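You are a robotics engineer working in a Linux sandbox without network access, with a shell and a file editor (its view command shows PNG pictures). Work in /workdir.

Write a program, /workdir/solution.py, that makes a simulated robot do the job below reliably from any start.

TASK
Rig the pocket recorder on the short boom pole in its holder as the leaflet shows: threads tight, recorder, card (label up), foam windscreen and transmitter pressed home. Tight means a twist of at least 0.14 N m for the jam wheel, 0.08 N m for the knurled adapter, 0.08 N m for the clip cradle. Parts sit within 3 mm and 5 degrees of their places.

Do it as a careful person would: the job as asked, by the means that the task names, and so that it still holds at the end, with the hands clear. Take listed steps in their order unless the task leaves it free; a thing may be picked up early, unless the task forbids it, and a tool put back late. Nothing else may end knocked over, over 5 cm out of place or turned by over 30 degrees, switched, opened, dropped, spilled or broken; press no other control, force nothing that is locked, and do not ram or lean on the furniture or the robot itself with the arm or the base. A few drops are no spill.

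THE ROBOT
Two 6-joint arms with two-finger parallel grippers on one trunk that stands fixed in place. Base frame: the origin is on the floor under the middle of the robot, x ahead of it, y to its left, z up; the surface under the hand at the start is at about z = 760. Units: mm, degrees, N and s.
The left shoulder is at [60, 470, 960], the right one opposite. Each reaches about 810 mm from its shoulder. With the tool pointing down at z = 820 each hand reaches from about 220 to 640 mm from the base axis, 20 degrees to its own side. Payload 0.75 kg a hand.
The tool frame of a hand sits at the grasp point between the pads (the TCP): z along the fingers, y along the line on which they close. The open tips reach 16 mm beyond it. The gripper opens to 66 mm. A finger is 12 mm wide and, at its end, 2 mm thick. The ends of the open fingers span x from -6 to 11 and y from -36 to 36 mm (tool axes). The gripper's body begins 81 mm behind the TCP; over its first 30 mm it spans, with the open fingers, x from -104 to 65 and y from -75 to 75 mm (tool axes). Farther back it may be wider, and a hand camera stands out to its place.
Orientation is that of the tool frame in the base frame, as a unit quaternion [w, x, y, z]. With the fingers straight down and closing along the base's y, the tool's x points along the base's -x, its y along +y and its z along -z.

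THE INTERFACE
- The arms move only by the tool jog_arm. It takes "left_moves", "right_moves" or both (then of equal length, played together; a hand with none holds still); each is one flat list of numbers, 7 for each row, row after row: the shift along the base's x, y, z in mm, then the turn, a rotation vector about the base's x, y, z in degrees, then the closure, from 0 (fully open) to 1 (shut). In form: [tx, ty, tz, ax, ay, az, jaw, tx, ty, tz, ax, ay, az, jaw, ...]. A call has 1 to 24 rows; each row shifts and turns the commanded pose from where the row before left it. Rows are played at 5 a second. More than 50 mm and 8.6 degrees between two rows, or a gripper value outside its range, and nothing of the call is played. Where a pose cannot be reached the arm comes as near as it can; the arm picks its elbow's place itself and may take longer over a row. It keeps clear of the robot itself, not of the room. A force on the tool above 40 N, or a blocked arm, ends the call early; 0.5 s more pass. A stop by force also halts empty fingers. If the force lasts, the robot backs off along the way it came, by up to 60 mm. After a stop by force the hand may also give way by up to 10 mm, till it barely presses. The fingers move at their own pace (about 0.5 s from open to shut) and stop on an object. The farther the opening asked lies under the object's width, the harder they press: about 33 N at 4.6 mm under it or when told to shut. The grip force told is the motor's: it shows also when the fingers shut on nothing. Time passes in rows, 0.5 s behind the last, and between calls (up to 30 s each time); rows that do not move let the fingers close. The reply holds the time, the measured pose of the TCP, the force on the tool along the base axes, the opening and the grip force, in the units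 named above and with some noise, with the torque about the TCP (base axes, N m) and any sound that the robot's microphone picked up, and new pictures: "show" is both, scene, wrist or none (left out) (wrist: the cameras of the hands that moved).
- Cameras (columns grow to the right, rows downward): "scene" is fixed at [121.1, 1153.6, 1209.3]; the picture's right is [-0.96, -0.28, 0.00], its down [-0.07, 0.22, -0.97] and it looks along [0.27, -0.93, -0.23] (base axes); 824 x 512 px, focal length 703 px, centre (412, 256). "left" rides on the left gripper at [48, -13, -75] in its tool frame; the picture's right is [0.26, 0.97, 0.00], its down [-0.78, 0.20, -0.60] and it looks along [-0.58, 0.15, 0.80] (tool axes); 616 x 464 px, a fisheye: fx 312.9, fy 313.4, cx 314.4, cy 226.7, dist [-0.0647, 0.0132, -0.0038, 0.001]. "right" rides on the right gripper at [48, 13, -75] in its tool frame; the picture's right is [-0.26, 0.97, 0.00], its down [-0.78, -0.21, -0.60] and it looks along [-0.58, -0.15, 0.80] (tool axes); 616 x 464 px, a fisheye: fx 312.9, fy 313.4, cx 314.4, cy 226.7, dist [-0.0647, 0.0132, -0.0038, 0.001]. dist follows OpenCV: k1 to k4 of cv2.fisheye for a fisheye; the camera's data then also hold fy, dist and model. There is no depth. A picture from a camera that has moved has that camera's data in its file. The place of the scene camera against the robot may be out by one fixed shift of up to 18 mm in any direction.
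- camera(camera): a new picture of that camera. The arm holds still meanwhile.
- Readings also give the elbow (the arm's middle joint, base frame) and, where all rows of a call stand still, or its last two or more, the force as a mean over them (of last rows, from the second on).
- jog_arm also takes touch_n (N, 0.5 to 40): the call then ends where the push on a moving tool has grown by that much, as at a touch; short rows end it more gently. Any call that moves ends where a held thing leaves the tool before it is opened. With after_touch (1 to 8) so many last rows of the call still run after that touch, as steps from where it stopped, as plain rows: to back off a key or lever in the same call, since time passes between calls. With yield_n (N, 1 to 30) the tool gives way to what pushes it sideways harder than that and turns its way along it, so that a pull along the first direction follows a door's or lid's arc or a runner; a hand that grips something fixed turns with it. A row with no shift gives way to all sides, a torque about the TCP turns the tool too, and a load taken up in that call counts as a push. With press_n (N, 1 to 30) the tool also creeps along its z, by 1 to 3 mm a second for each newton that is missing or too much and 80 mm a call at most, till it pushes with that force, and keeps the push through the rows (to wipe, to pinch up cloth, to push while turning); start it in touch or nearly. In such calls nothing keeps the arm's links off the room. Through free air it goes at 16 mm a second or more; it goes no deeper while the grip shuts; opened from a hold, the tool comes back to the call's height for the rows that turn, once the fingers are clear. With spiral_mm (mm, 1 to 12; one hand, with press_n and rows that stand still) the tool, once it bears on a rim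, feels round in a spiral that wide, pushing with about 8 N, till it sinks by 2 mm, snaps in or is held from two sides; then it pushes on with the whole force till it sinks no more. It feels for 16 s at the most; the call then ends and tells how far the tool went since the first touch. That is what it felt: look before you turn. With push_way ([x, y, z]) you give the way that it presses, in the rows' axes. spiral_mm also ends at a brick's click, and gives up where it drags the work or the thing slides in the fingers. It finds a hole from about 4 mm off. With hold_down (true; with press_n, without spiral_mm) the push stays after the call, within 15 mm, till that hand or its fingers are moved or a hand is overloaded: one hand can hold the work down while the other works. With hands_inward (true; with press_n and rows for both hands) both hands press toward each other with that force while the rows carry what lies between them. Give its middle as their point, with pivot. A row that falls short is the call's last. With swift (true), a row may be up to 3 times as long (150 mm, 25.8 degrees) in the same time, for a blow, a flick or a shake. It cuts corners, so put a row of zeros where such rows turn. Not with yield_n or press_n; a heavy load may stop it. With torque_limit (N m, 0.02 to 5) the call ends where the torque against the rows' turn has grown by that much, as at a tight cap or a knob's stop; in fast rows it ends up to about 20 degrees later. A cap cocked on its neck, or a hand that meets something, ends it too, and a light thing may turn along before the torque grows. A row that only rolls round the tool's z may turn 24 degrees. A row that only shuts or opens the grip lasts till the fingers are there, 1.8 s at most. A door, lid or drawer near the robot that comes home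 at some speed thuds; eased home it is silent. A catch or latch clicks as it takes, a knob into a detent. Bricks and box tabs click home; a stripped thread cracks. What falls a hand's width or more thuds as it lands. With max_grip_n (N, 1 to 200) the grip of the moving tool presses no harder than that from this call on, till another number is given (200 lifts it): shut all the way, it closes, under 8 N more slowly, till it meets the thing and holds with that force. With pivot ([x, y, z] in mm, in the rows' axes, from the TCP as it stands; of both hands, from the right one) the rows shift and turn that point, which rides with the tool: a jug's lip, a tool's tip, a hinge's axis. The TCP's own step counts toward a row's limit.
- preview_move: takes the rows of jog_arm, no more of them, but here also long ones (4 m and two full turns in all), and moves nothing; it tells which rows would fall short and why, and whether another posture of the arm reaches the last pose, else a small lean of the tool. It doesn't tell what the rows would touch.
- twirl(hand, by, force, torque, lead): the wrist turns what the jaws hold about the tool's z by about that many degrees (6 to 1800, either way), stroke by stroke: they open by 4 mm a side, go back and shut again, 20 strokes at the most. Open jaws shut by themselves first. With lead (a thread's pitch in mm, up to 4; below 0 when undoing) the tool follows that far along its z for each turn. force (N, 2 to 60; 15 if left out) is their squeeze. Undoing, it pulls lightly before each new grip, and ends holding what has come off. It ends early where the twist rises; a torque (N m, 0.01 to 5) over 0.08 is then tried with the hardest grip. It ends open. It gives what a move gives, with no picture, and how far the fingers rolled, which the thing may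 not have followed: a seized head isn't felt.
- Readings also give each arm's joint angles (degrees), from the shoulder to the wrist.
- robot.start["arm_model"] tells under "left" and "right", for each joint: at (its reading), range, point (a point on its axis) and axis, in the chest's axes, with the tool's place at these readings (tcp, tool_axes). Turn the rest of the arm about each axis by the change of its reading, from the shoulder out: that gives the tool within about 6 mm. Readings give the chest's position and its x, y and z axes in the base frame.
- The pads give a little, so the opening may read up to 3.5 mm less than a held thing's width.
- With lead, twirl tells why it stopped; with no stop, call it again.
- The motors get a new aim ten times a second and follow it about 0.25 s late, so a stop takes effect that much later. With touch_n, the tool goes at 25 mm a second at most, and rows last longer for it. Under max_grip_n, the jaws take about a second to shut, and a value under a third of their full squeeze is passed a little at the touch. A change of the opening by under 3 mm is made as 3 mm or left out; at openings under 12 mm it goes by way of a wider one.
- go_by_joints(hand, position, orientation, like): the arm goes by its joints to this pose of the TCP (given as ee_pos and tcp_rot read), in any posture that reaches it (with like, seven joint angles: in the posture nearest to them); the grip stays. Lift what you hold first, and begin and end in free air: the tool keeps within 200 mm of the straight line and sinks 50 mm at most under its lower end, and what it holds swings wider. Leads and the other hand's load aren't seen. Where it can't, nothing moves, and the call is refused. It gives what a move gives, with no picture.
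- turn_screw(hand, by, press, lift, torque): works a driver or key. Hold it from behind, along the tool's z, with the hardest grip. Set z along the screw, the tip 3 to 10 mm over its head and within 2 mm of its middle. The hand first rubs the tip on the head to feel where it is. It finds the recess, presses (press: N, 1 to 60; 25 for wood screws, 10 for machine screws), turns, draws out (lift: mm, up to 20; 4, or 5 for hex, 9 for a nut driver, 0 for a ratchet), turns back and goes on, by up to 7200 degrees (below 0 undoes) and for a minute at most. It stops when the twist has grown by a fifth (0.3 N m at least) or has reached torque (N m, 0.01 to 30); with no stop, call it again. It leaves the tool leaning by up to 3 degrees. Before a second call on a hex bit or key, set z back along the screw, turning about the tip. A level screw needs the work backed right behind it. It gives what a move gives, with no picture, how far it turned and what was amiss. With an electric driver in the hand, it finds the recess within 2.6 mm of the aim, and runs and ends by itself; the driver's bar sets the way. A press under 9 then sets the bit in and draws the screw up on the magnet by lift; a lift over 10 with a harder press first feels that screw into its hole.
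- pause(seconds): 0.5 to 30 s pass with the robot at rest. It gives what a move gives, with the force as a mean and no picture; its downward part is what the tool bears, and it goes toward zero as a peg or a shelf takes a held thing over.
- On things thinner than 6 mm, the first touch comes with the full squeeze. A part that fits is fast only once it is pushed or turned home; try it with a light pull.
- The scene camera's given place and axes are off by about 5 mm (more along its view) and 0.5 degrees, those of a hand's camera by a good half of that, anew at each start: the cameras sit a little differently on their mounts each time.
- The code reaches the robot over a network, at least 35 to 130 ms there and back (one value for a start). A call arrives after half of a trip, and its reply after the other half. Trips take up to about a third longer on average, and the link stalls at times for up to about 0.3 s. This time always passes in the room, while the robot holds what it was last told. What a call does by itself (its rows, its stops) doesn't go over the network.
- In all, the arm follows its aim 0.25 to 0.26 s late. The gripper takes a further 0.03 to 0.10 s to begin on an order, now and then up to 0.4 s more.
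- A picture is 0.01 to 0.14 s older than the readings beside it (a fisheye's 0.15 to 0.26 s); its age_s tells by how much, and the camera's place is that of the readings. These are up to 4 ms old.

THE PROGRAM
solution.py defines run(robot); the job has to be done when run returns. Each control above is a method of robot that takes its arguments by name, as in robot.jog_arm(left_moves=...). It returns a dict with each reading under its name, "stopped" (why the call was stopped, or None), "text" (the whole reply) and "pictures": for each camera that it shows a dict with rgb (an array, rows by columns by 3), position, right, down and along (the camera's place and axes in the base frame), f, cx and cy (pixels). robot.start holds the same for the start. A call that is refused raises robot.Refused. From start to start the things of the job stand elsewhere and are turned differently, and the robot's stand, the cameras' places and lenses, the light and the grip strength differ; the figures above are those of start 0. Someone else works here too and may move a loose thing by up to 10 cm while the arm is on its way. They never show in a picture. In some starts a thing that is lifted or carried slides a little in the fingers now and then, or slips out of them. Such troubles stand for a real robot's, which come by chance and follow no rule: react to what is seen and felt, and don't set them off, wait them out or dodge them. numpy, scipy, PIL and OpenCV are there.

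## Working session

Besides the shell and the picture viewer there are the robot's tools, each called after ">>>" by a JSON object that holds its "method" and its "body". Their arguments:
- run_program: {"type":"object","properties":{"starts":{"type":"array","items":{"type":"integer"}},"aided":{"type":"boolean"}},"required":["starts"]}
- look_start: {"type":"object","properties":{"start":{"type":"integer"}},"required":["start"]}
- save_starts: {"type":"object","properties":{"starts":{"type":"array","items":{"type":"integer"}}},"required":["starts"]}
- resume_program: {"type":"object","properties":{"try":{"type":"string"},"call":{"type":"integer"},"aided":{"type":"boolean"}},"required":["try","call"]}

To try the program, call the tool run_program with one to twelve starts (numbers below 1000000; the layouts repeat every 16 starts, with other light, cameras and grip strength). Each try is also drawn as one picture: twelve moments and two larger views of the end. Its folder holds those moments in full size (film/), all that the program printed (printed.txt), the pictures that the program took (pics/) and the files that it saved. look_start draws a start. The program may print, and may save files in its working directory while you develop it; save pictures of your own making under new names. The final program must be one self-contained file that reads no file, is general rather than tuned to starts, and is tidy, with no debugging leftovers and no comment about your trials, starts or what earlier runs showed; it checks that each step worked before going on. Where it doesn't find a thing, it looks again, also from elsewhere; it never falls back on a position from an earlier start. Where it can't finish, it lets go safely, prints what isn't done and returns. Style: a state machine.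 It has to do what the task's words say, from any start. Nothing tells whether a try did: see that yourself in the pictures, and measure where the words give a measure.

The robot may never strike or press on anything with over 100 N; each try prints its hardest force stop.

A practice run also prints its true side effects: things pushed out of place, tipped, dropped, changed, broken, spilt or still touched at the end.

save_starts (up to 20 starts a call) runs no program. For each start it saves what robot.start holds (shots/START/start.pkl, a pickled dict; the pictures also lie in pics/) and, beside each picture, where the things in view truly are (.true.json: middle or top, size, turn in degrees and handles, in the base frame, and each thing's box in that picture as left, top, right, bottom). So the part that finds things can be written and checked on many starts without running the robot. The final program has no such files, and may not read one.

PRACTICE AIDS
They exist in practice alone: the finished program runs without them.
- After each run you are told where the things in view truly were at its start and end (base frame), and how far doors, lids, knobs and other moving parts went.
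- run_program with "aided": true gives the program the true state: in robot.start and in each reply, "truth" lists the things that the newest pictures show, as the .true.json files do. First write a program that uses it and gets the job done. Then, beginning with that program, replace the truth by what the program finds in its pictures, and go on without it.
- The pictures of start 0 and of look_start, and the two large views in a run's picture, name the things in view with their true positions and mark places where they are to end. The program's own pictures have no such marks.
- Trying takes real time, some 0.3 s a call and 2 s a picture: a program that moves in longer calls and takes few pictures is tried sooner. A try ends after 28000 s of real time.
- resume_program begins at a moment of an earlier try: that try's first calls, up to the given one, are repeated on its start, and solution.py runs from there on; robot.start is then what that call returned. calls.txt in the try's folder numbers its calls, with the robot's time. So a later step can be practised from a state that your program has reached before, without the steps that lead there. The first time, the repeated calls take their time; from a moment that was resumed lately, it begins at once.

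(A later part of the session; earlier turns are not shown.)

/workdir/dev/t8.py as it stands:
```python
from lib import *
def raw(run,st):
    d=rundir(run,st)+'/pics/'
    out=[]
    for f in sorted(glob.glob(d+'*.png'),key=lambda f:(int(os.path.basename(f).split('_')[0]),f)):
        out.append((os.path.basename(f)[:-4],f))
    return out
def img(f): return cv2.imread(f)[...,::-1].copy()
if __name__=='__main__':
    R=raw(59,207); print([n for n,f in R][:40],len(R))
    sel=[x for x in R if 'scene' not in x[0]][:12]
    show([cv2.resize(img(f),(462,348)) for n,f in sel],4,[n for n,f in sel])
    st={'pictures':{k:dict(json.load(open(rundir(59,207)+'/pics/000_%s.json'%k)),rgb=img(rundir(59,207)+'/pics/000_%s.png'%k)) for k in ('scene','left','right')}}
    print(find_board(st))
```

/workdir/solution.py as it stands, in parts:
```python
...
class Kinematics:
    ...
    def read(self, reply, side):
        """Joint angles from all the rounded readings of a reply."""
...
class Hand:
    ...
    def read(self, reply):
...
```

>>> {"method": "run_program", "body": {"starts": [252,253,254,255,237,238,239,268,257,258,259,261]}}

```text
start 252: the program ran to its end; ended at 1621 s after 1019 calls; force stops 0; side effects: none; picture: runs/072_start252/film.png
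truly, at the start (base frame, mm): jam wheel middle [363.0, -15.0, 776.0], turned 65.0 degrees; knurled adapter middle [400.0, -200.0, 780.0], turned -104.0 degrees; clip cradle middle [359.0, 91.0, 791.0], turned 55.0 degrees; pocket recorder middle [332.0, -249.0, 786.0], turned -8.0 degrees; recorder card middle [338.0, -480.0, 789.0], turned -90.0 degrees; foam windscreen middle [488.0, -500.0, 792.0], turned -90.0 degrees; plug-in transmitter middle [325.0, -360.0, 779.0], turned -90.0 degrees; short boom pole middle [488.0, -42.0, 821.0], turned -180.0 degrees; work board middle [413.0, -200.0, 773.0], turned -90.0 degrees; leaflet middle [681.0, 112.0, 893.0], turned -89.0 degrees; fur windscreen middle [625.0, -252.0, 812.0], turned 11.0 degrees
truly, at the end (base frame, mm): jam wheel middle [489.0, -200.0, 861.0], turned -119.0 degrees; knurled adapter middle [489.0, -200.0, 878.0], turned 163.0 degrees; clip cradle middle [489.0, -198.0, 902.0], turned -179.0 degrees; pocket recorder middle [489.0, -209.0, 918.0], turned -179.0 degrees; recorder card middle [470.0, -232.0, 919.0], turned 90.0 degrees; foam windscreen middle [490.0, -289.0, 918.0], turned -179.0 degrees; plug-in transmitter middle [488.0, -140.0, 922.0], turned -180.0 degrees; rail clamp middle [620.0, -730.0, 798.0], slid to -0.0 (shut -35.0, open 135.0); clapperboard middle [661.0, 498.0, 770.0], turned -82.0 degrees
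truly, parts that move: rail clamp slides from -35 (shut) to 135 (open) mm: -0 at the start, -0 to -0 on the way, -0 at the end; clapper stick turns from 0 (shut) to 45 (open) degrees: 0 at the start, 0 to 0 on the way, 0 at the end; big lock collar turns from 0 (shut) to 120 (open) degrees: 0 at the start, 0 to 0 on the way, 0 at the end; small lock collar turns from 0 (shut) to 120 (open) degrees: 0 at the start, 0 to 0 on the way, 0 at the end; cable tie strap turns from 0 (shut) to 80 (open) degrees: -0 at the start, -0 to -0 on the way, -0 at the end; level rocker turns from 0 (shut) to 8 (open) degrees: -0 at the start, -0 to -0 on the way, -0 at the end; lock wheel turns from 0 (shut) to 180 (open) degrees: 0 at the start, 0 to 0 on the way, 0 at the end; red wing screw turns from 0 (shut) to 120 (open) degrees: 0 at the start, 0 to 0 on the way, 0 at the end
set in the card: the card slipped out of the fingers
The recorder is rigged.

start 253: the program ran to its end; ended at 1482 s after 934 calls; force stops 0; side effects: none; picture: runs/072_start253/film.png
truly, at the start (base frame, mm): jam wheel middle [305.0, 82.0, 776.0], turned 114.0 degrees; knurled adapter middle [329.0, -155.0, 780.0], turned 38.0 degrees; clip cradle middle [299.0, 224.0, 791.0], turned 101.0 degrees; pocket recorder middle [384.0, -534.0, 786.0], turned -73.0 degrees; recorder card middle [288.0, -430.0, 789.0], turned -90.0 degrees; foam windscreen middle [438.0, -450.0, 792.0], turned -90.0 degrees; plug-in transmitter middle [275.0, -310.0, 779.0], turned -90.0 degrees; short boom pole middle [438.0, 7.0, 821.0], turned 180.0 degrees; work board middle [363.0, -150.0, 773.0], turned -90.0 degrees; leaflet middle [641.0, 124.0, 893.0], turned -88.0 degrees; fur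 windscreen middle [592.0, -241.0, 812.0], turned 12.0 degrees; card flap middle [694.0, -282.0, 836.0], turned to 0.9 degrees (shut 0.0, open 140.0); audio recorder middle [681.0, -271.0, 801.0], turned 12.0 degrees; lock wheel middle [697.0, -220.0, 800.0], turned to 0.0 degrees (shut 0.0, open 180.0)
truly, at the end (base frame, mm): jam wheel middle [439.0, -150.0, 861.0], turned 30.0 degrees; knurled adapter middle [439.0, -150.0, 878.0], turned 169.0 degrees; clip cradle middle [439.0, -147.0, 902.0], turned -180.0 degrees; pocket recorder middle [439.0, -158.0, 918.0], turned -180.0 degrees; recorder card middle [420.0, -182.0, 919.0], turned 90.0 degrees; foam windscreen middle [439.0, -239.0, 918.0], turned -180.0 degrees; plug-in transmitter middle [439.0, -90.0, 922.0], turned 180.0 degrees; rail clamp middle [570.0, -680.0, 798.0], slid to -0.0 (shut -35.0, open 135.0); clapperboard middle [615.0, 510.0, 770.0], turned -81.0 degrees
truly, parts that move: card flap turns from 0 (shut) to 140 (open) degrees: 0.9 at the start, 0.9 to 0.9 on the way, 0.9 at the end; lock wheel turns from 0 (shut) to 180 (open) degrees: 0 at the start, 0 to 0 on the way, 0 at the end; rail clamp slides from -35 (shut) to 135 (open) mm: -0 at the start, -0 to -0 on the way, -0 at the end; big lock collar turns from 0 (shut) to 120 (open) degrees: 0 at the start, 0 to 0 on the way, 0 at the end; small lock collar turns from 0 (shut) to 120 (open) degrees: 0 at the start, 0 to 0 on the way, 0 at the end; cable tie strap turns from 0 (shut) to 80 (open) degrees: -0 at the start, -0 to -0 on the way, -0 at the end; desk stand clutch turns from 0 (shut) to 120 (open) degrees: 0 at the start, 0 to 0 on the way, 0 at the end; desk stand column slides from 0 (shut) to 65 (open) mm: -0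 at the start, -0 to -0 on the way, -0 at the end
The recorder is rigged.

start 254: the program ran to its end; ended at 1690 s after 1066 calls; force stops 0; side effects: none; picture: runs/072_start254/film.png
truly, at the start (base frame, mm): jam wheel middle [326.0, 4.0, 776.0], turned -43.0 degrees; knurled adapter middle [478.0, -138.0, 780.0], turned 137.0 degrees; clip cradle middle [352.0, 209.0, 791.0], turned 108.0 degrees; pocket recorder middle [358.0, -99.0, 786.0], turned -139.0 degrees; recorder card middle [338.0, -330.0, 789.0], turned -90.0 degrees; foam windscreen middle [488.0, -350.0, 792.0], turned -90.0 degrees; plug-in transmitter middle [325.0, -210.0, 779.0], turned -90.0 degrees; short boom pole middle [488.0, 108.0, 821.0], turned -180.0 degrees; work board middle [413.0, -50.0, 773.0], turned -90.0 degrees; leaflet middle [691.0, 239.0, 893.0], turned -87.0 degrees; fur windscreen middle [644.0, -126.0, 812.0], turned 13.0 degrees
truly, at the end (base frame, mm): jam wheel middle [491.0, -49.0, 861.0], turned 17.0 degrees; knurled adapter middle [491.0, -49.0, 878.0], turned 55.0 degrees; clip cradle middle [491.0, -46.0, 902.0], turned 180.0 degrees; pocket recorder middle [491.0, -57.0, 918.0], turned 179.0 degrees; foam windscreen middle [490.0, -138.0, 918.0], turned 179.0 degrees; plug-in transmitter middle [491.0, 11.0, 922.0], turned 179.0 degrees; rail clamp middle [620.0, -580.0, 798.0], slid to -0.0 (shut -35.0, open 135.0); desk stand clutch middle [660.0, -810.0, 886.0], turned to 0.0 degrees (shut 0.0, open 120.0); desk stand column middle [660.0, -810.0, 868.0], slid to -0.0 (shut 0.0, open 65.0); clapperboard middle [662.0, 625.0, 770.0], turned -80.0 degrees
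truly, parts that move: rail clamp slides from -35 (shut) to 135 (open) mm: -0 at the start, -0 to -0 on the way, -0 at the end; desk stand clutch turns from 0 (shut) to 120 (open) degrees: 0 at the start, 0 to 0 on the way, 0 at the end; desk stand column slides from 0 (shut) to 65 (open) mm: -0 at the start, -0 to -0 on the way, -0 at the end; clapper stick turns from 0 (shut) to 45 (open) degrees: 0 at the start, 0 to 0 on the way, 0 at the end; small lock collar turns from 0 (shut) to 120 (open) degrees: 0 at the start, 0 to 0 on the way, 0 at the end; cable tie strap turns from 0 (shut) to 80 (open) degrees: -0 at the start, -0 to -0 on the way, -0 at the end; lock wheel turns from 0 (shut) to 180 (open) degrees: 0 at the start, 0 to 0 on the way, 0 at the end; red wing screw turns from 0 (shut) to 120 (open) degrees: 0 at the start, 0 to 0 on the way, 0 at the end
press the card home: the card is not home
The recorder is rigged.

start 255: the program ran to its end; ended at 1578 s after 978 calls; force stops 0; side effects: none; picture: runs/072_start255/film.png
truly, at the start (base frame, mm): jam wheel middle [330.0, -239.0, 776.0], turned -105.0 degrees; knurled adapter middle [251.0, -115.0, 780.0], turned 70.0 degrees; clip cradle middle [292.0, 65.0, 790.0], turned -109.0 degrees; pocket recorder middle [406.0, -345.0, 786.0], turned -38.0 degrees; recorder card middle [288.0, -480.0, 789.0], turned -90.0 degrees; foam windscreen middle [438.0, -500.0, 792.0], turned -90.0 degrees; plug-in transmitter middle [275.0, -360.0, 779.0], turned -90.0 degrees; work board middle [363.0, -200.0, 773.0], turned -90.0 degrees; clapperboard middle [604.0, 510.0, 770.0], turned -82.0 degrees; fur windscreen middle [564.0, -240.0, 812.0], turned 11.0 degrees;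 card flap middle [666.0, -283.0, 836.0], turned to 0.9 degrees (shut 0.0, open 140.0); audio recorder middle [653.0, -272.0, 801.0], turned 11.0 degrees; clapper stick middle [712.0, 526.0, 769.0], turned to 0.0 degrees (shut 0.0, open 45.0); short boom pole middle [438.0, -42.0, 821.0], turned -180.0 degrees; lock wheel middle [671.0, -221.0, 800.0], turned to 0.0 degrees (shut 0.0, open 180.0); recorder cradle middle [677.0, -267.0, 800.0], turned 12.0 degrees
truly, at the end (base frame, mm): jam wheel middle [441.0, -199.0, 861.0], turned 121.0 degrees; knurled adapter middle [441.0, -199.0, 878.0], turned 151.0 degrees; clip cradle middle [441.0, -197.0, 902.0], turned -180.0 degrees; pocket recorder middle [442.0, -208.0, 918.0], turned -180.0 degrees; recorder card middle [423.0, -231.0, 919.0], turned 90.0 degrees; foam windscreen middle [442.0, -288.0, 918.0], turned -180.0 degrees; plug-in transmitter middle [441.0, -140.0, 922.0], turned -180.0 degrees; rail clamp middle [570.0, -730.0, 798.0], slid to -0.0 (shut -35.0, open 135.0); clapperboard middle [604.0, 510.0, 770.0], turned -82.0 degrees; work board middle [364.0, -200.0, 773.0], turned -90.0 degrees
truly, parts that move: card flap turns from 0 (shut) to 140 (open) degrees: 0.9 at the start, 0.9 to 0.9 on the way, 0.9 at the end; clapper stick turns from 0 (shut) to 45 (open) degrees: 0 at the start, 0 to 0 on the way, 0 at the end; lock wheel turns from 0 (shut) to 180 (open) degrees: 0 at the start, 0 to 0 on the way, 0 at the end; rail clamp slides from -35 (shut) to 135 (open) mm: -0 at the start, -0 to -0 on the way, -0 at the end; cable tie strap turns from 0 (shut) to 80 (open) degrees: -0 at the start, -0 to -0 on the way, -0 at the end; small lock collar turns from 0 (shut) to 120 (open)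 degrees: 0 at the start, 0 to 0 on the way, 0 at the end; desk stand clutch turns from 0 (shut) to 120 (open) degrees: 0 at the start, 0 to 0 on the way, 0 at the end; desk stand column slides from 0 (shut) to 65 (open) mm: -0 at the start, -0 to -0 on the way, -0 at the end
press the card home: the card is not home
The recorder is rigged.

start 237: the program ran to its end; ended at 1397 s after 920 calls; force stops 0; side effects: none; picture: runs/072_start237/film.png
truly, at the start (base frame, mm): jam wheel middle [305.0, 82.0, 776.0], turned 114.0 degrees; knurled adapter middle [329.0, -155.0, 780.0], turned 38.0 degrees; clip cradle middle [299.0, 224.0, 791.0], turned 101.0 degrees; pocket recorder middle [384.0, -534.0, 786.0], turned -73.0 degrees; recorder card middle [288.0, -430.0, 789.0], turned -90.0 degrees; foam windscreen middle [438.0, -450.0, 792.0], turned -90.0 degrees; plug-in transmitter middle [275.0, -310.0, 779.0], turned -90.0 degrees; short boom pole middle [438.0, 7.0, 821.0], turned 180.0 degrees; work board middle [363.0, -150.0, 773.0], turned -90.0 degrees; leaflet middle [641.0, 124.0, 893.0], turned -88.0 degrees; fur windscreen middle [592.0, -241.0, 812.0], turned 12.0 degrees; level rocker middle [666.0, -272.0, 837.0], turned to -0.0 degrees (shut 0.0, open 8.0); card flap middle [694.0, -282.0, 836.0], turned to 0.9 degrees (shut 0.0, open 140.0); audio recorder middle [681.0, -271.0, 801.0], turned 12.0 degrees; record key middle [689.0, -294.0, 821.0], slid to -0.0 (shut 0.0, open 1.0); play key middle [688.0, -295.0, 801.0], slid to -0.0 (shut 0.0, open 1.0)
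truly, at the end (base frame, mm): jam wheel middle [439.0, -150.0, 861.0], turned 12.0 degrees; knurled adapter middle [439.0, -150.0, 878.0], turned -133.0 degrees; clip cradle middle [439.0, -147.0, 902.0], turned -180.0 degrees; pocket recorder middle [439.0, -158.0, 918.0], turned -180.0 degrees; recorder card middle [421.0, -182.0, 919.0], turned 90.0 degrees; foam windscreen middle [440.0, -239.0, 918.0], turned -180.0 degrees; plug-in transmitter middle [439.0, -90.0, 922.0], turned -180.0 degrees; rail clamp middle [570.0, -680.0, 798.0], slid to -0.0 (shut -35.0, open 135.0); clapperboard middle [615.0, 510.0, 770.0], turned -81.0 degrees
truly, parts that move: level rocker turns from 0 (shut) to 8 (open) degrees: -0 at the start, -0 to -0 on the way, -0 at the end; card flap turns from 0 (shut) to 140 (open) degrees: 0.9 at the start, 0.9 to 0.9 on the way, 0.9 at the end; record key slides from 0 (shut) to 1 (open) mm: -0 at the start, -0 to -0 on the way, -0 at the end; play key slides from 0 (shut) to 1 (open) mm: -0 at the start, -0 to -0 on the way, -0 at the end; rail clamp slides from -35 (shut) to 135 (open) mm: -0 at the start, -0 to -0 on the way, -0 at the end; clapper stick turns from 0 (shut) to 45 (open) degrees: 0 at the start, 0 to 0 on the way, 0 at the end; big lock collar turns from 0 (shut) to 120 (open) degrees: 0 at the start, 0 to 0 on the way, 0 at the end; small lock collar turns from 0 (shut) to 120 (open) degrees: 0 at the start, 0 to 0 on the way, 0 at the end
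The recorder is rigged.

start 238: the program ran to its end; ended at 1582 s after 1068 calls; force stops 0; side effects: none; picture: runs/072_start238/film.png
truly, at the start (base frame, mm): jam wheel middle [326.0, 4.0, 776.0], turned -43.0 degrees; knurled adapter middle [478.0, -138.0, 780.0], turned 137.0 degrees; clip cradle middle [352.0, 209.0, 791.0], turned 108.0 degrees; pocket recorder middle [358.0, -99.0, 786.0], turned -139.0 degrees; recorder card middle [338.0, -330.0, 789.0], turned -90.0 degrees; foam windscreen middle [488.0, -350.0, 792.0], turned -90.0 degrees; plug-in transmitter middle [325.0, -210.0, 779.0], turned -90.0 degrees; work board middle [413.0, -50.0, 773.0], turned -90.0 degrees; short boom pole middle [488.0, 107.0, 821.0], turned 180.0 degrees; fur windscreen middle [644.0, -126.0, 812.0], turned 13.0 degrees
truly, at the end (base frame, mm): jam wheel middle [490.0, -49.0, 861.0], turned 31.0 degrees; knurled adapter middle [490.0, -49.0, 878.0], turned 75.0 degrees; clip cradle middle [490.0, -47.0, 902.0], turned 180.0 degrees; pocket recorder middle [489.0, -58.0, 918.0], turned 180.0 degrees; recorder card middle [470.0, -81.0, 919.0], turned 89.0 degrees; foam windscreen middle [489.0, -138.0, 918.0], turned 180.0 degrees; plug-in transmitter middle [490.0, 10.0, 922.0], turned 180.0 degrees; rail clamp middle [620.0, -580.0, 798.0], slid to -0.0 (shut -35.0, open 135.0); desk stand clutch middle [660.0, -810.0, 886.0], turned to 0.0 degrees (shut 0.0, open 120.0); desk stand column middle [660.0, -810.0, 868.0], slid to -0.0 (shut 0.0, open 65.0)
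truly, parts that move: rail clamp slides from -35 (shut) to 135 (open) mm: -0 at the start, -0 to -0 on the way, -0 at the end; desk stand clutch turns from 0 (shut) to 120 (open) degrees: 0 at the start, 0 to 0 on the way, 0 at the end; desk stand column slides from 0 (shut) to 65 (open) mm: -0 at the start, -0 to -0 on the way, -0 at the end; big lock collar turns from 0 (shut) to 120 (open) degrees: 0 at the start, 0 to 0 on the way, 0 at the end; small lock collar turns from 0 (shut) to 120 (open) degrees: 0 at the start, 0 to 0 on the way, 0 at the end; cable tie strap turns from 0 (shut) to 80 (open) degrees: -0 at the start, -0 to -0 on the way, -0 at the end; lock wheel turns from 0 (shut) to 180 (open) degrees: 0 at the start, 0 to 0 on the way, 0 at the end; red wing screw turns from 0 (shut) to 120 (open) degrees: 0 at the start, 0 to 0 on the way, 0 at the end
press the card home: the card is not home
The recorder is rigged.

start 239: the program ran to its end; ended at 1479 s after 949 calls; force stops 0; side effects: none; picture: runs/072_start239/film.png
truly, at the start (base frame, mm): jam wheel middle [330.0, -239.0, 776.0], turned -105.0 degrees; knurled adapter middle [251.0, -115.0, 780.0], turned 70.0 degrees; clip cradle middle [292.0, 65.0, 790.0], turned -109.0 degrees; pocket recorder middle [406.0, -345.0, 786.0], turned -38.0 degrees; recorder card middle [288.0, -480.0, 789.0], turned -90.0 degrees; foam windscreen middle [438.0, -500.0, 792.0], turned -90.0 degrees; plug-in transmitter middle [275.0, -360.0, 779.0], turned -90.0 degrees; short boom pole middle [438.0, -42.0, 821.0], turned -180.0 degrees; work board middle [363.0, -200.0, 773.0], turned -90.0 degrees; leaflet middle [622.0, 124.0, 893.0], turned -89.0 degrees;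 fur windscreen middle [564.0, -240.0, 812.0], turned 11.0 degrees
truly, at the end (base frame, mm): jam wheel middle [440.0, -200.0, 861.0], turned 106.0 degrees; knurled adapter middle [440.0, -200.0, 878.0], turned 136.0 degrees; clip cradle middle [440.0, -197.0, 902.0], turned -180.0 degrees; pocket recorder middle [440.0, -208.0, 918.0], turned -180.0 degrees; recorder card middle [422.0, -232.0, 919.0], turned 90.0 degrees; foam windscreen middle [440.0, -289.0, 918.0], turned -180.0 degrees; plug-in transmitter middle [440.0, -140.0, 922.0], turned 180.0 degrees; rail clamp middle [570.0, -730.0, 798.0], slid to -0.0 (shut -35.0, open 135.0); clapperboard middle [604.0, 510.0, 770.0], turned -82.0 degrees; work board middle [364.0, -200.0, 773.0], turned -90.0 degrees
truly, parts that move: rail clamp slides from -35 (shut) to 135 (open) mm: -0 at the start, -0 to -0 on the way, -0 at the end; big lock collar turns from 0 (shut) to 120 (open) degrees: 0 at the start, 0 to 0 on the way, 0 at the end; small lock collar turns from 0 (shut) to 120 (open) degrees: 0 at the start, 0 to 0 on the way, 0 at the end; cable tie strap turns from 0 (shut) to 80 (open) degrees: -0 at the start, -0 to -0 on the way, -0 at the end; level rocker turns from 0 (shut) to 8 (open) degrees: -0 at the start, -0 to -0 on the way, -0 at the end; lock wheel turns from 0 (shut) to 180 (open) degrees: 0 at the start, 0 to 0 on the way, 0 at the end; desk stand clutch turns from 0 (shut) to 120 (open) degrees: 0 at the start, 0 to 0 on the way, 0 at the end; record key slides from 0 (shut) to 1 (open) mm: -0 at the start, -0 to -0 on the way, -0 at the end
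The recorder is rigged.

start 268: the program ran to its end; ended at 1520 s after 967 calls; force stops 0; side effects: none; picture: runs/072_start268/film.png
truly, at the start (base frame, mm): jam wheel middle [363.0, -15.0, 776.0], turned 65.0 degrees; knurled adapter middle [400.0, -200.0, 780.0], turned -104.0 degrees; clip cradle middle [359.0, 91.0, 791.0], turned 55.0 degrees; pocket recorder middle [332.0, -249.0, 786.0], turned -8.0 degrees; recorder card middle [338.0, -480.0, 789.0], turned -90.0 degrees; foam windscreen middle [488.0, -500.0, 792.0], turned -90.0 degrees; plug-in transmitter middle [325.0, -360.0, 779.0], turned -90.0 degrees; short boom pole middle [488.0, -42.0, 821.0], turned -180.0 degrees; work board middle [413.0, -200.0, 773.0], turned -90.0 degrees; fur windscreen middle [625.0, -252.0, 812.0], turned 11.0 degrees; card flap middle [727.0, -295.0, 836.0], turned to 0.9 degrees (shut 0.0, open 140.0); audio recorder middle [714.0, -284.0, 801.0], turned 12.0 degrees; leaflet middle [681.0, 112.0, 893.0], turned -89.0 degrees; lock wheel middle [731.0, -233.0, 800.0], turned to 0.0 degrees (shut 0.0, open 180.0)
truly, at the end (base frame, mm): jam wheel middle [489.0, -199.0, 861.0], turned 13.0 degrees; knurled adapter middle [489.0, -199.0, 878.0], turned 164.0 degrees; clip cradle middle [489.0, -197.0, 902.0], turned 180.0 degrees; pocket recorder middle [489.0, -208.0, 918.0], turned 179.0 degrees; recorder card middle [470.0, -231.0, 919.0], turned 89.0 degrees; foam windscreen middle [488.0, -288.0, 918.0], turned 179.0 degrees; plug-in transmitter middle [490.0, -140.0, 922.0], turned 179.0 degrees; rail clamp middle [620.0, -730.0, 798.0], slid to -0.0 (shut -35.0, open 135.0)
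truly, parts that move: card flap turns from 0 (shut) to 140 (open) degrees: 0.9 at the start, 0.9 to 0.9 on the way, 0.9 at the end; lock wheel turns from 0 (shut) to 180 (open) degrees: 0 at the start, 0 to 0 on the way, 0 at the end; rail clamp slides from -35 (shut) to 135 (open) mm: -0 at the start, -0 to -0 on the way, -0 at the end; cable tie strap turns from 0 (shut) to 80 (open) degrees: -0 at the start, -0 to -0 on the way, -0 at the end; desk stand clutch turns from 0 (shut) to 120 (open) degrees: 0 at the start, 0 to 0 on the way, 0 at the end; desk stand column slides from 0 (shut) to 65 (open) mm: -0 at the start, -0 to -0 on the way, -0 at the end; record key slides from 0 (shut) to 1 (open) mm: -0 at the start, -0 to -0 on the way, -0 at the end; play key slides from 0 (shut) to 1 (open) mm: -0 at the start, -0 to -0 on the way, -0 at the end
The recorder is rigged.

start 257: the program ran to its end; ended at 1416 s after 928 calls; force stops 0; side effects: none; picture: runs/072_start257/film.png
truly, at the start (base frame, mm): jam wheel middle [395.0, -178.0, 776.0], turned 3.0 degrees; knurled adapter middle [371.0, 249.0, 780.0], turned 47.0 degrees; clip cradle middle [382.0, 147.0, 791.0], turned 16.0 degrees; pocket recorder middle [455.0, -500.0, 786.0], turned 75.0 degrees; recorder card middle [338.0, -380.0, 789.0], turned -90.0 degrees; foam windscreen middle [488.0, -400.0, 792.0], turned -90.0 degrees; plug-in transmitter middle [325.0, -260.0, 779.0], turned -90.0 degrees; short boom pole middle [488.0, 57.0, 821.0], turned 180.0 degrees; work board middle [413.0, -100.0, 773.0], turned -90.0 degrees; fur windscreen middle [633.0, -142.0, 812.0], turned 12.0 degrees; leaflet middle [687.0, 222.0, 893.0], turned -88.0 degrees
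truly, at the end (base frame, mm): jam wheel middle [488.0, -100.0, 861.0], turned -58.0 degrees; knurled adapter middle [488.0, -100.0, 878.0], turned -175.0 degrees; clip cradle middle [488.0, -97.0, 902.0], turned 180.0 degrees; pocket recorder middle [488.0, -108.0, 918.0], turned 180.0 degrees; recorder card middle [470.0, -132.0, 919.0], turned 90.0 degrees; foam windscreen middle [488.0, -189.0, 918.0], turned 180.0 degrees; plug-in transmitter middle [489.0, -40.0, 922.0], turned 180.0 degrees; rail clamp middle [620.0, -630.0, 798.0], slid to -0.0 (shut -35.0, open 135.0); red wing screw middle [620.0, -687.0, 796.0], turned to 0.0 degrees (shut 0.0, open 120.0); clapperboard middle [666.0, 608.0, 770.0], turned -81.0 degrees
truly, parts that move: rail clamp slides from -35 (shut) to 135 (open) mm: -0 at the start, -0 to -0 on the way, -0 at the end; red wing screw turns from 0 (shut) to 120 (open) degrees: 0 at the start, 0 to 0 on the way, 0 at the end; clapper stick turns from 0 (shut) to 45 (open) degrees: 0 at the start, 0 to 0 on the way, 0 at the end; big lock collar turns from 0 (shut) to 120 (open) degrees: 0 at the start, 0 to 0 on the way, 0 at the end; cable tie strap turns from 0 (shut) to 80 (open) degrees: -0 at the start, -0 to -0 on the way, -0 at the end; small lock collar turns from 0 (shut) to 120 (open) degrees: 0 at the start, 0 to 0 on the way, 0 at the end; lock wheel turns from 0 (shut) to 180 (open) degrees: 0 at the start, 0 to 0 on the way, 0 at the end; record key slides from 0 (shut) to 1 (open) mm: -0 at the start, -0 to -0 on the way, -0 at the end
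The recorder is rigged.

start 258: the program ran to its end; ended at 2374 s after 1582 calls; force stops 0; side effects: none; picture: runs/072_start258/film.png
truly, at the start (base frame, mm): jam wheel middle [328.0, 138.0, 776.0], turned -132.0 degrees; knurled adapter middle [340.0, -85.0, 780.0], turned -173.0 degrees; clip cradle middle [346.0, 280.0, 790.0], turned -90.0 degrees; pocket recorder middle [471.0, -148.0, 786.0], turned 24.0 degrees; recorder card middle [338.0, -280.0, 789.0], turned -90.0 degrees; foam windscreen middle [488.0, -300.0, 792.0], turned -90.0 degrees; plug-in transmitter middle [325.0, -160.0, 779.0], turned -90.0 degrees; work board middle [413.0, 0.0, 773.0], turned -90.0 degrees; short boom pole middle [488.0, 157.0, 821.0], turned 180.0 degrees; fur windscreen middle [633.0, -55.0, 812.0], turned 13.0 degrees; card flap middle [736.0, -96.0, 836.0], turned to 0.9 degrees (shut 0.0, open 140.0)
truly, at the end (base frame, mm): jam wheel middle [489.0, 0.0, 861.0], turned -145.0 degrees; knurled adapter middle [489.0, 0.0, 878.0], turned -169.0 degrees; clip cradle middle [489.0, 2.0, 902.0], turned -179.0 degrees; pocket recorder middle [489.0, -9.0, 918.0], turned -179.0 degrees; recorder card middle [471.0, -33.0, 919.0], turned 91.0 degrees; foam windscreen middle [490.0, -89.0, 918.0], turned -179.0 degrees; plug-in transmitter middle [488.0, 59.0, 922.0], turned -180.0 degrees; rail clamp middle [620.0, -530.0, 798.0], slid to -0.0 (shut -35.0, open 135.0); desk stand clutch middle [660.0, -760.0, 886.0], turned to 0.0 degrees (shut 0.0, open 120.0); desk stand column middle [660.0, -760.0, 868.0], slid to -0.0 (shut 0.0, open 65.0)
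truly, parts that move: card flap turns from 0 (shut) to 140 (open) degrees: 0.9 at the start, 0.9 to 0.9 on the way, 0.9 at the end; rail clamp slides from -35 (shut) to 135 (open) mm: -0 at the start, -0 to -0 on the way, -0 at the end; desk stand clutch turns from 0 (shut) to 120 (open) degrees: 0 at the start, 0 to 0 on the way, 0 at the end; desk stand column slides from 0 (shut) to 65 (open) mm: -0 at the start, -0 to -0 on the way, -0 at the end; clapper stick turns from 0 (shut) to 45 (open) degrees: 0 at the start, 0 to 0 on the way, 0 at the end; cable tie strap turns from 0 (shut) to 80 (open) degrees: -0 at the start, -0 to -0 on the way, -0 at the end; lock wheel turns from 0 (shut) to 180 (open) degrees: 0 at the start, 0 to 0 on the way, 0 at the end; red wing screw turns from 0 (shut) to 120 (open) degrees: 0 at the start, 0 to 0 on the way, 0 at the end
tighten the adapter: the adapter did not come tight
press the card home: the card is not home
The recorder is rigged.

start 259: the program ran to its end; ended at 1373 s after 924 calls; force stops 1, the hardest at 40 N; side effects: none; picture: runs/072_start259/film.png
truly, at the start (base frame, mm): jam wheel middle [368.0, -124.0, 776.0], turned 106.0 degrees; knurled adapter middle [397.0, -190.0, 780.0], turned 5.0 degrees; clip cradle middle [360.0, 206.0, 791.0], turned -140.0 degrees; pocket recorder middle [391.0, -541.0, 786.0], turned 76.0 degrees; recorder card middle [338.0, -430.0, 789.0], turned -90.0 degrees; foam windscreen middle [488.0, -450.0, 792.0], turned -90.0 degrees; plug-in transmitter middle [325.0, -310.0, 779.0], turned -90.0 degrees; short boom pole middle [488.0, 7.0, 821.0], turned 180.0 degrees; work board middle [413.0, -150.0, 773.0], turned -90.0 degrees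; fur windscreen middle [657.0, -197.0, 812.0], turned 14.0 degrees
truly, at the end (base frame, mm): jam wheel middle [488.0, -150.0, 861.0], turned -131.0 degrees; knurled adapter middle [488.0, -150.0, 878.0], turned -77.0 degrees; clip cradle middle [488.0, -148.0, 902.0], turned -180.0 degrees; pocket recorder middle [488.0, -159.0, 918.0], turned -180.0 degrees; recorder card middle [469.0, -182.0, 919.0], turned 90.0 degrees; foam windscreen middle [488.0, -239.0, 918.0], turned -180.0 degrees; plug-in transmitter middle [487.0, -91.0, 922.0], turned -180.0 degrees; rail clamp middle [620.0, -680.0, 798.0], slid to -0.0 (shut -35.0, open 135.0)
truly, parts that move: rail clamp slides from -35 (shut) to 135 (open) mm: -0 at the start, -0 to -0 on the way, -0 at the end; clapper stick turns from 0 (shut) to 45 (open) degrees: 0 at the start, 0 to 0 on the way, 0 at the end; cable tie strap turns from 0 (shut) to 80 (open) degrees: -0 at the start, -0 to -0 on the way, -0 at the end; lock wheel turns from 0 (shut) to 180 (open) degrees: 0 at the start, 0 to 0 on the way, 0 at the end; card flap turns from 0 (shut) to 140 (open) degrees: 0.9 at the start, 0.9 to 0.9 on the way, 0.9 at the end; desk stand clutch turns from 0 (shut) to 120 (open) degrees: 0 at the start, 0 to 0 on the way, 0 at the end; desk stand column slides from 0 (shut) to 65 (open) mm: -0 at the start, -0 to -0 on the way, -0 at the end; red wing screw turns from 0 (shut) to 120 (open) degrees: 0 at the start, 0 to 0 on the way, 0 at the end
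The recorder is rigged.

start 261: the program ran to its end; ended at 1710 s after 1134 calls; force stops 0; side effects: none; picture: runs/072_start261/film.png
truly, at the start (base frame, mm): jam wheel middle [310.0, 80.0, 776.0], turned -45.0 degrees; knurled adapter middle [401.0, 350.0, 780.0], turned 24.0 degrees; clip cradle middle [346.0, 280.0, 790.0], turned -90.0 degrees; pocket recorder middle [344.0, -36.0, 786.0], turned -72.0 degrees; recorder card middle [338.0, -280.0, 789.0], turned -90.0 degrees; foam windscreen middle [488.0, -300.0, 792.0], turned -90.0 degrees; plug-in transmitter middle [325.0, -160.0, 779.0], turned -90.0 degrees; work board middle [413.0, 0.0, 773.0], turned -90.0 degrees; fur windscreen middle [615.0, -88.0, 812.0], turned 10.0 degrees; short boom pole middle [488.0, 157.0, 821.0], turned 180.0 degrees; card flap middle [715.0, -133.0, 836.0], turned to 0.9 degrees (shut 0.0, open 140.0); audio recorder middle [703.0, -122.0, 801.0], turned 10.0 degrees; lock wheel middle [721.0, -71.0, 800.0], turned to 0.0 degrees (shut 0.0, open 180.0); recorder cradle middle [727.0, -117.0, 800.0], turned 10.0 degrees; leaflet middle [680.0, 275.0, 893.0], turned -90.0 degrees; microphone cable middle [761.0, -18.0, 810.0]
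truly, at the end (base frame, mm): jam wheel middle [490.0, 0.0, 861.0], turned -12.0 degrees; knurled adapter middle [490.0, 0.0, 878.0], turned 136.0 degrees; clip cradle middle [490.0, 3.0, 902.0], turned -180.0 degrees; pocket recorder middle [490.0, -8.0, 918.0], turned 180.0 degrees; recorder card middle [471.0, -32.0, 919.0], turned 90.0 degrees; foam windscreen middle [490.0, -88.0, 918.0], turned 180.0 degrees; plug-in transmitter middle [491.0, 60.0, 922.0], turned 179.0 degrees; rail clamp middle [620.0, -530.0, 798.0], slid to -0.0 (shut -35.0, open 135.0); desk stand clutch middle [660.0, -760.0, 886.0], turned to 0.0 degrees (shut 0.0, open 120.0); desk stand column middle [660.0, -760.0, 868.0], slid to -0.0 (shut 0.0, open 65.0)
truly, parts that move: card flap turns from 0 (shut) to 140 (open) degrees: 0.9 at the start, 0.9 to 0.9 on the way, 0.9 at the end; lock wheel turns from 0 (shut) to 180 (open) degrees: 0 at the start, 0 to 0 on the way, 0 at the end; rail clamp slides from -35 (shut) to 135 (open) mm: -0 at the start, -0 to -0 on the way, -0 at the end; desk stand clutch turns from 0 (shut) to 120 (open) degrees: 0 at the start, 0 to 0 on the way, 0 at the end; desk stand column slides from 0 (shut) to 65 (open) mm: -0 at the start, -0 to -0 on the way, -0 at the end; big lock collar turns from 0 (shut) to 120 (open) degrees: 0 at the start, 0 to 0 on the way, 0 at the end; cable tie strap turns from 0 (shut) to 80 (open) degrees: -0 at the start, -0 to -0 on the way, -0 at the end; level rocker turns from 0 (shut) to 8 (open) degrees: -0 at the start, -0 to -0 on the way, -0 at the end
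The recorder is rigged.
```

```bash
cd /workdir; cmp solution.py runs/072_start254/solution.py && cmp solution.py runs/071_start240/solution.py && echo same; ls runs/072_start254/pics/*.png | sed 's/.*\///' | sort -n | tail -60 | tr '\n' ' '; echo; grep -n -i -E "snap|click|thud|pop|crack" runs/072_start254/calls.txt | cut -c1-220 | tail -20; echo ---259; grep -n -i -E "stop" runs/072_start259/calls.txt | grep -v -i touch | cut -c1-260 | head; tail -3 runs/072_start254/calls.txt | cut -c1-300; cat dev/v1.py
```

```text
same
769_right.png 790_right.png 793_right.png 796_right.png 799_right.png 802_right.png 805_right.png 811_right.png 815_right.png 818_right.png 821_right.png 836_right.png 861_right.png 864_right.png 867_right.png 870_right.png 878_right.png 881_right.png 884_right.png 887_right.png 890_right.png 905_right.png 908_right.png 911_right.png 914_right.png 917_right.png 921_right.png 924_right.png 927_right.png 933_right.png 936_right.png 939_right.png 945_right.png 958_right.png 972_right.png 975_right.png 978_right.png 981_right.png 984_right.png 987_right.png 991_right.png 998_right.png 1001_right.png 1010_right.png 1013_right.png 1018_left.png 1024_left.png 1027_left.png 1030_left.png 1036_left.png 1053_left.png 1066_right.png 1075_left.png 1098_right.png 1101_right.png 1104_right.png 1107_right.png 1110_right.png 1129_right.png 1132_right.png 
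---259
1064 1679.4 s jog_arm
1065 1679.6 s camera
1066 1689.7 s jog_arm
from t8 import *
import sys
run,st,lo,hi=map(int,sys.argv[1:5])
sel=[(n,f) for n,f in raw(run,st) if lo<=int(n.split('_')[0])<=hi]
show([cv2.resize(img(f)[20:400,100:520],(378,342)) for n,f in sel],4,[n for n,f in sel])
```

View /workdir/runs/072_start254/film.png

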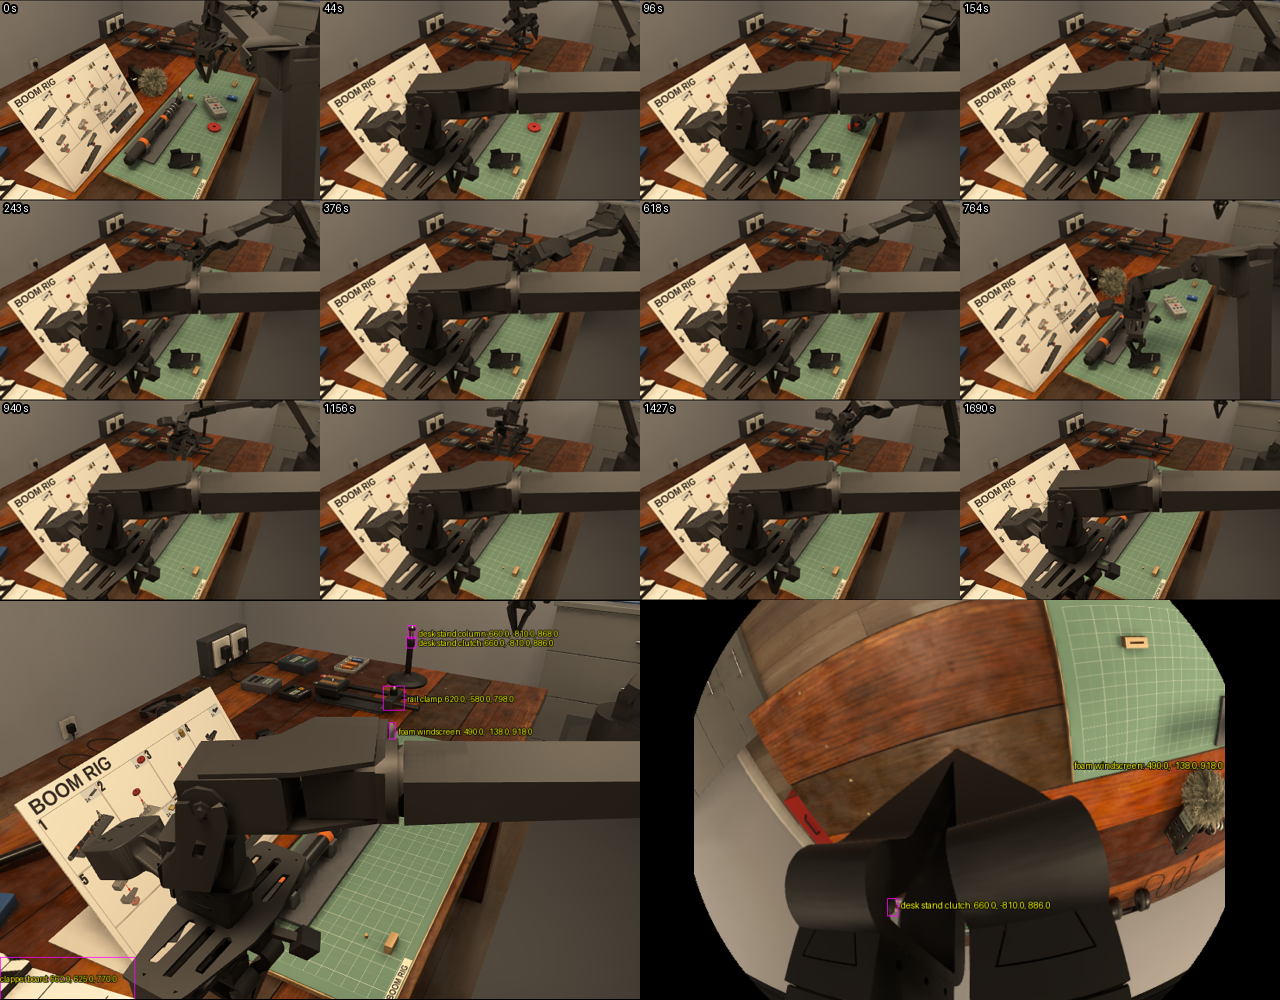

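```bash
cd /workdir; cat > dev/sheet.py <<'EOF'
import sys, cv2, numpy as np
d=sys.argv[1]; names=sys.argv[2:]
ims=[]
for n in names:
    im=cv2.imread(f'{d}/pics/{n}.png'); cv2.putText(im,n,(5,20),0,0.7,(0,255,255),2); ims.append(im)
while len(ims)%3: ims.append(np.zeros_like(ims[0]))
cv2.imwrite('/workdir/pics/a.png',np.vstack([np.hstack(ims[i:i+3]) for i in range(0,len(ims),3)]))
EOF
python dev/sheet.py runs/072_start254 884_right 890_right 927_right 939_right 958_right 1013_right 1066_right 1110_right 1132_right
```

```text
(no output)
```

View /workdir/pics/a.png

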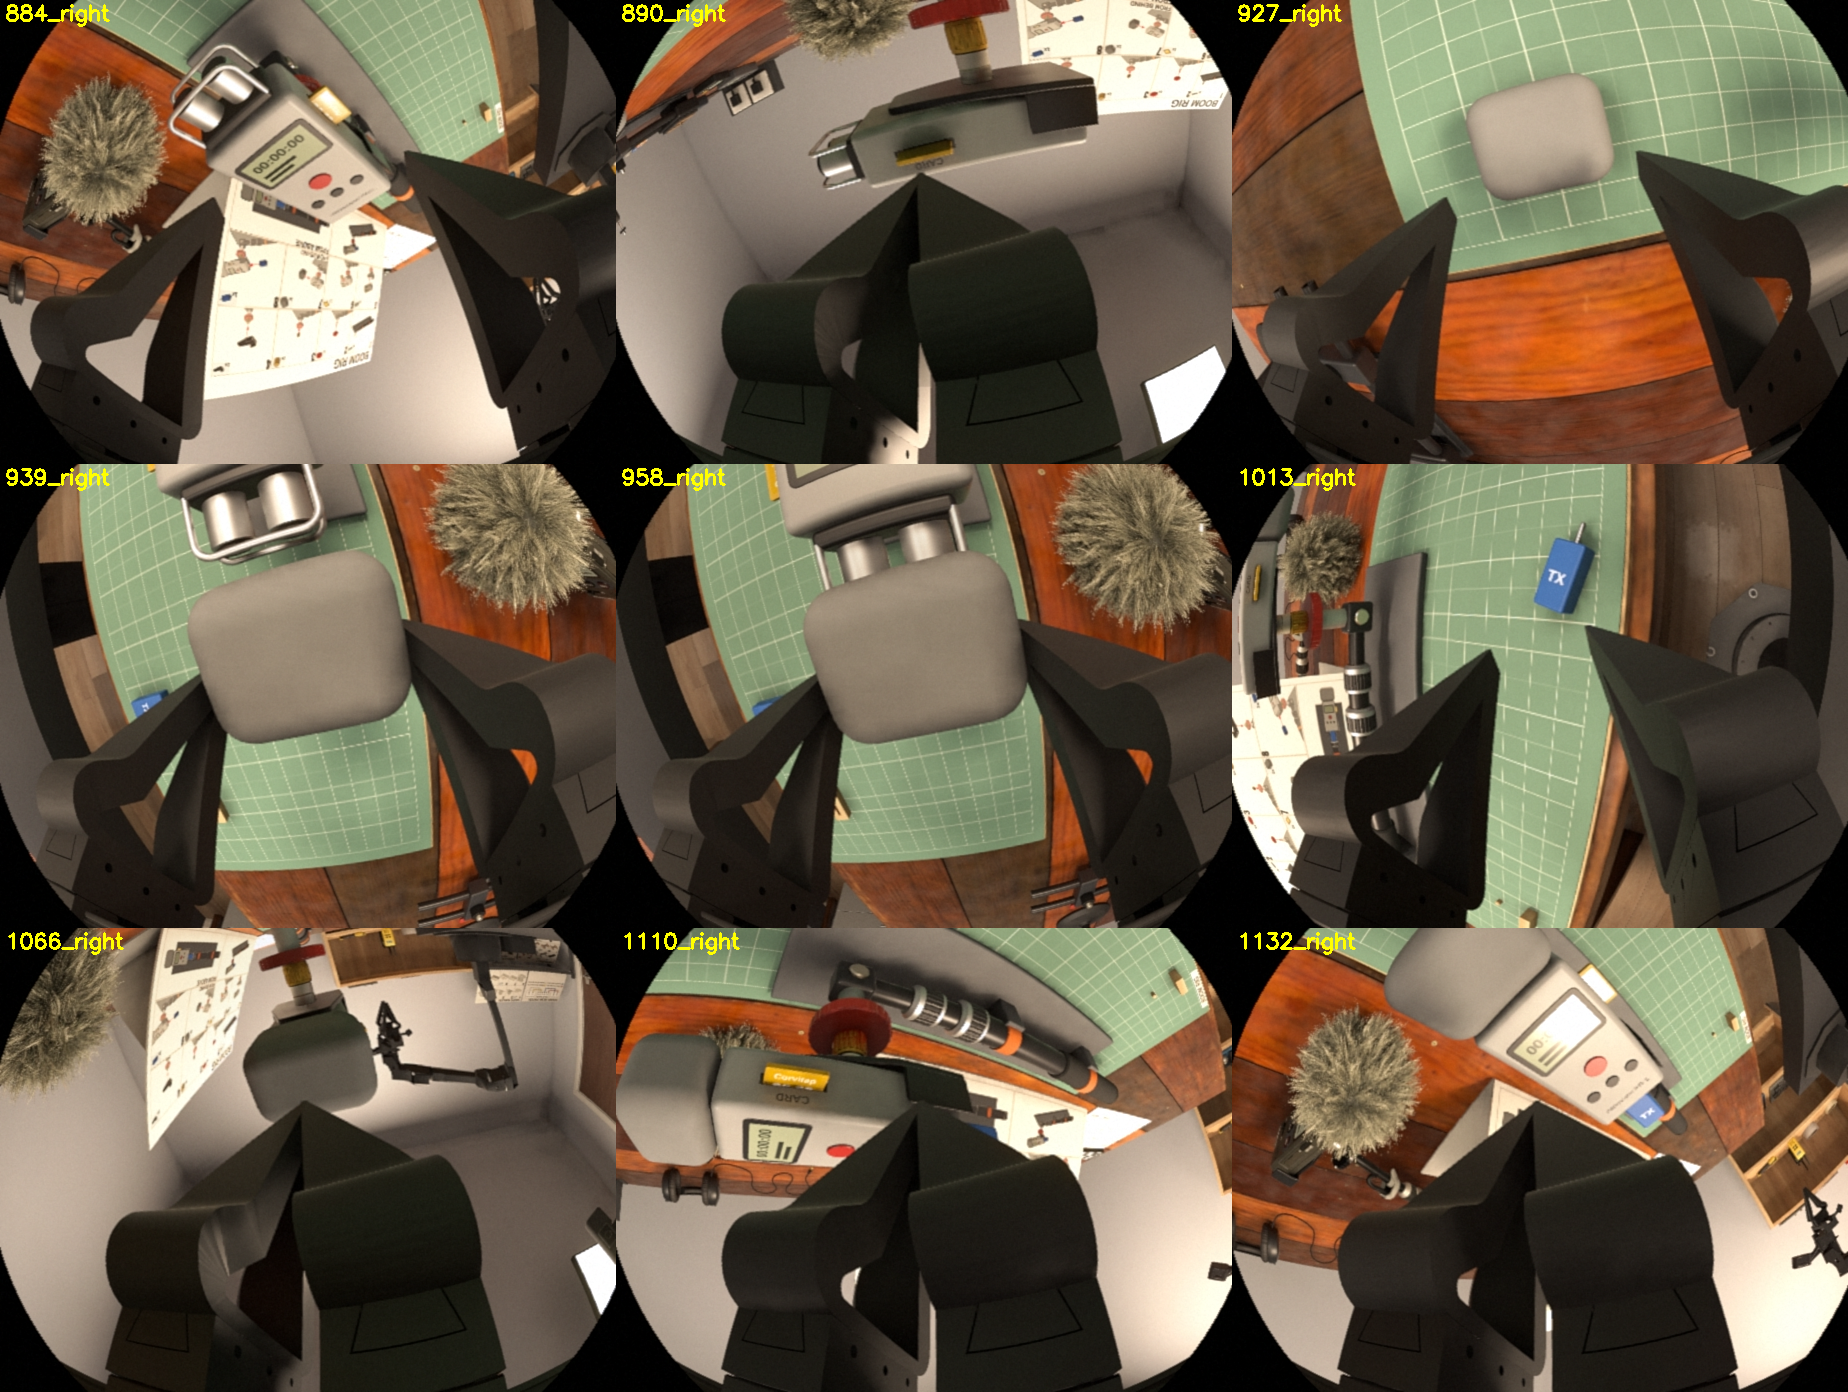

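```bash
cd /workdir; cat > dev/labels.py <<'EOF'
import glob, cv2, numpy as np, os
tiles=[]
for d in sorted(glob.glob('runs/07[12]_start*')):
    fs=sorted(glob.glob(d+'/pics/*.png'), key=lambda f:int(os.path.basename(f).split('_')[0]))
    f=fs[-1]; im=cv2.imread(f)
    t=cv2.resize(im[0:230,170:470],(300,230),interpolation=cv2.INTER_CUBIC)
    cv2.putText(t,d[-3:]+' '+os.path.basename(f)[:-4],(4,222),0,0.55,(0,255,255),2); tiles.append(t)
cv2.imwrite('pics/a.png',np.vstack([np.hstack(tiles[i:i+6]) for i in range(0,24,6)]))
t=[]
for st in (254,238):
    fs=sorted(glob.glob(f'runs/072_start{st}/pics/*.png'), key=lambda f:int(os.path.basename(f).split('_')[0]))
    row=[]
    for f in (fs[-1],fs[-3]):
        im=cv2.imread(f); box=im[0:200,250:470] if f==fs[-1] else im[40:240,80:300]
        b=cv2.resize(box,None,fx=3,fy=3,interpolation=cv2.INTER_CUBIC); cv2.putText(b,f'{st} '+os.path.basename(f),(5,25),0,0.8,(0,255,255),2); row.append(b)
    t.append(np.hstack(row))
cv2.imwrite('pics/b.png',np.vstack(t))
EOF
python dev/labels.py; cat runs/07[12]_start*/printed.txt | sort | uniq -c; grep -c . runs/07[12]_start*/printed.txt | grep -v ':1$' | wc -l; python -c "import ast;ast.parse(open('solution.py').read())"; grep -n -E "^(import|from) " solution.py
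```

```text
     24 The recorder is rigged.
      6 press the card home: the card is not home
      1 set in the card: the card slipped out of the fingers
      2 set in the recorder: the recorder has slid in the fingers
      1 set in the recorder: the recorder slipped out of the fingers
      1 start the adapter: the adapter is no longer where it was
      2 start the adapter: the adapter slipped out of the fingers
      2 start the wheel: the wheel is no longer where it was
      1 tighten the adapter: the adapter did not come tight
10
7:import math
9:import cv2
10:import numpy as np
11:from scipy.spatial import ConvexHull, cKDTree
12:from scipy.spatial.transform import Rotation
```

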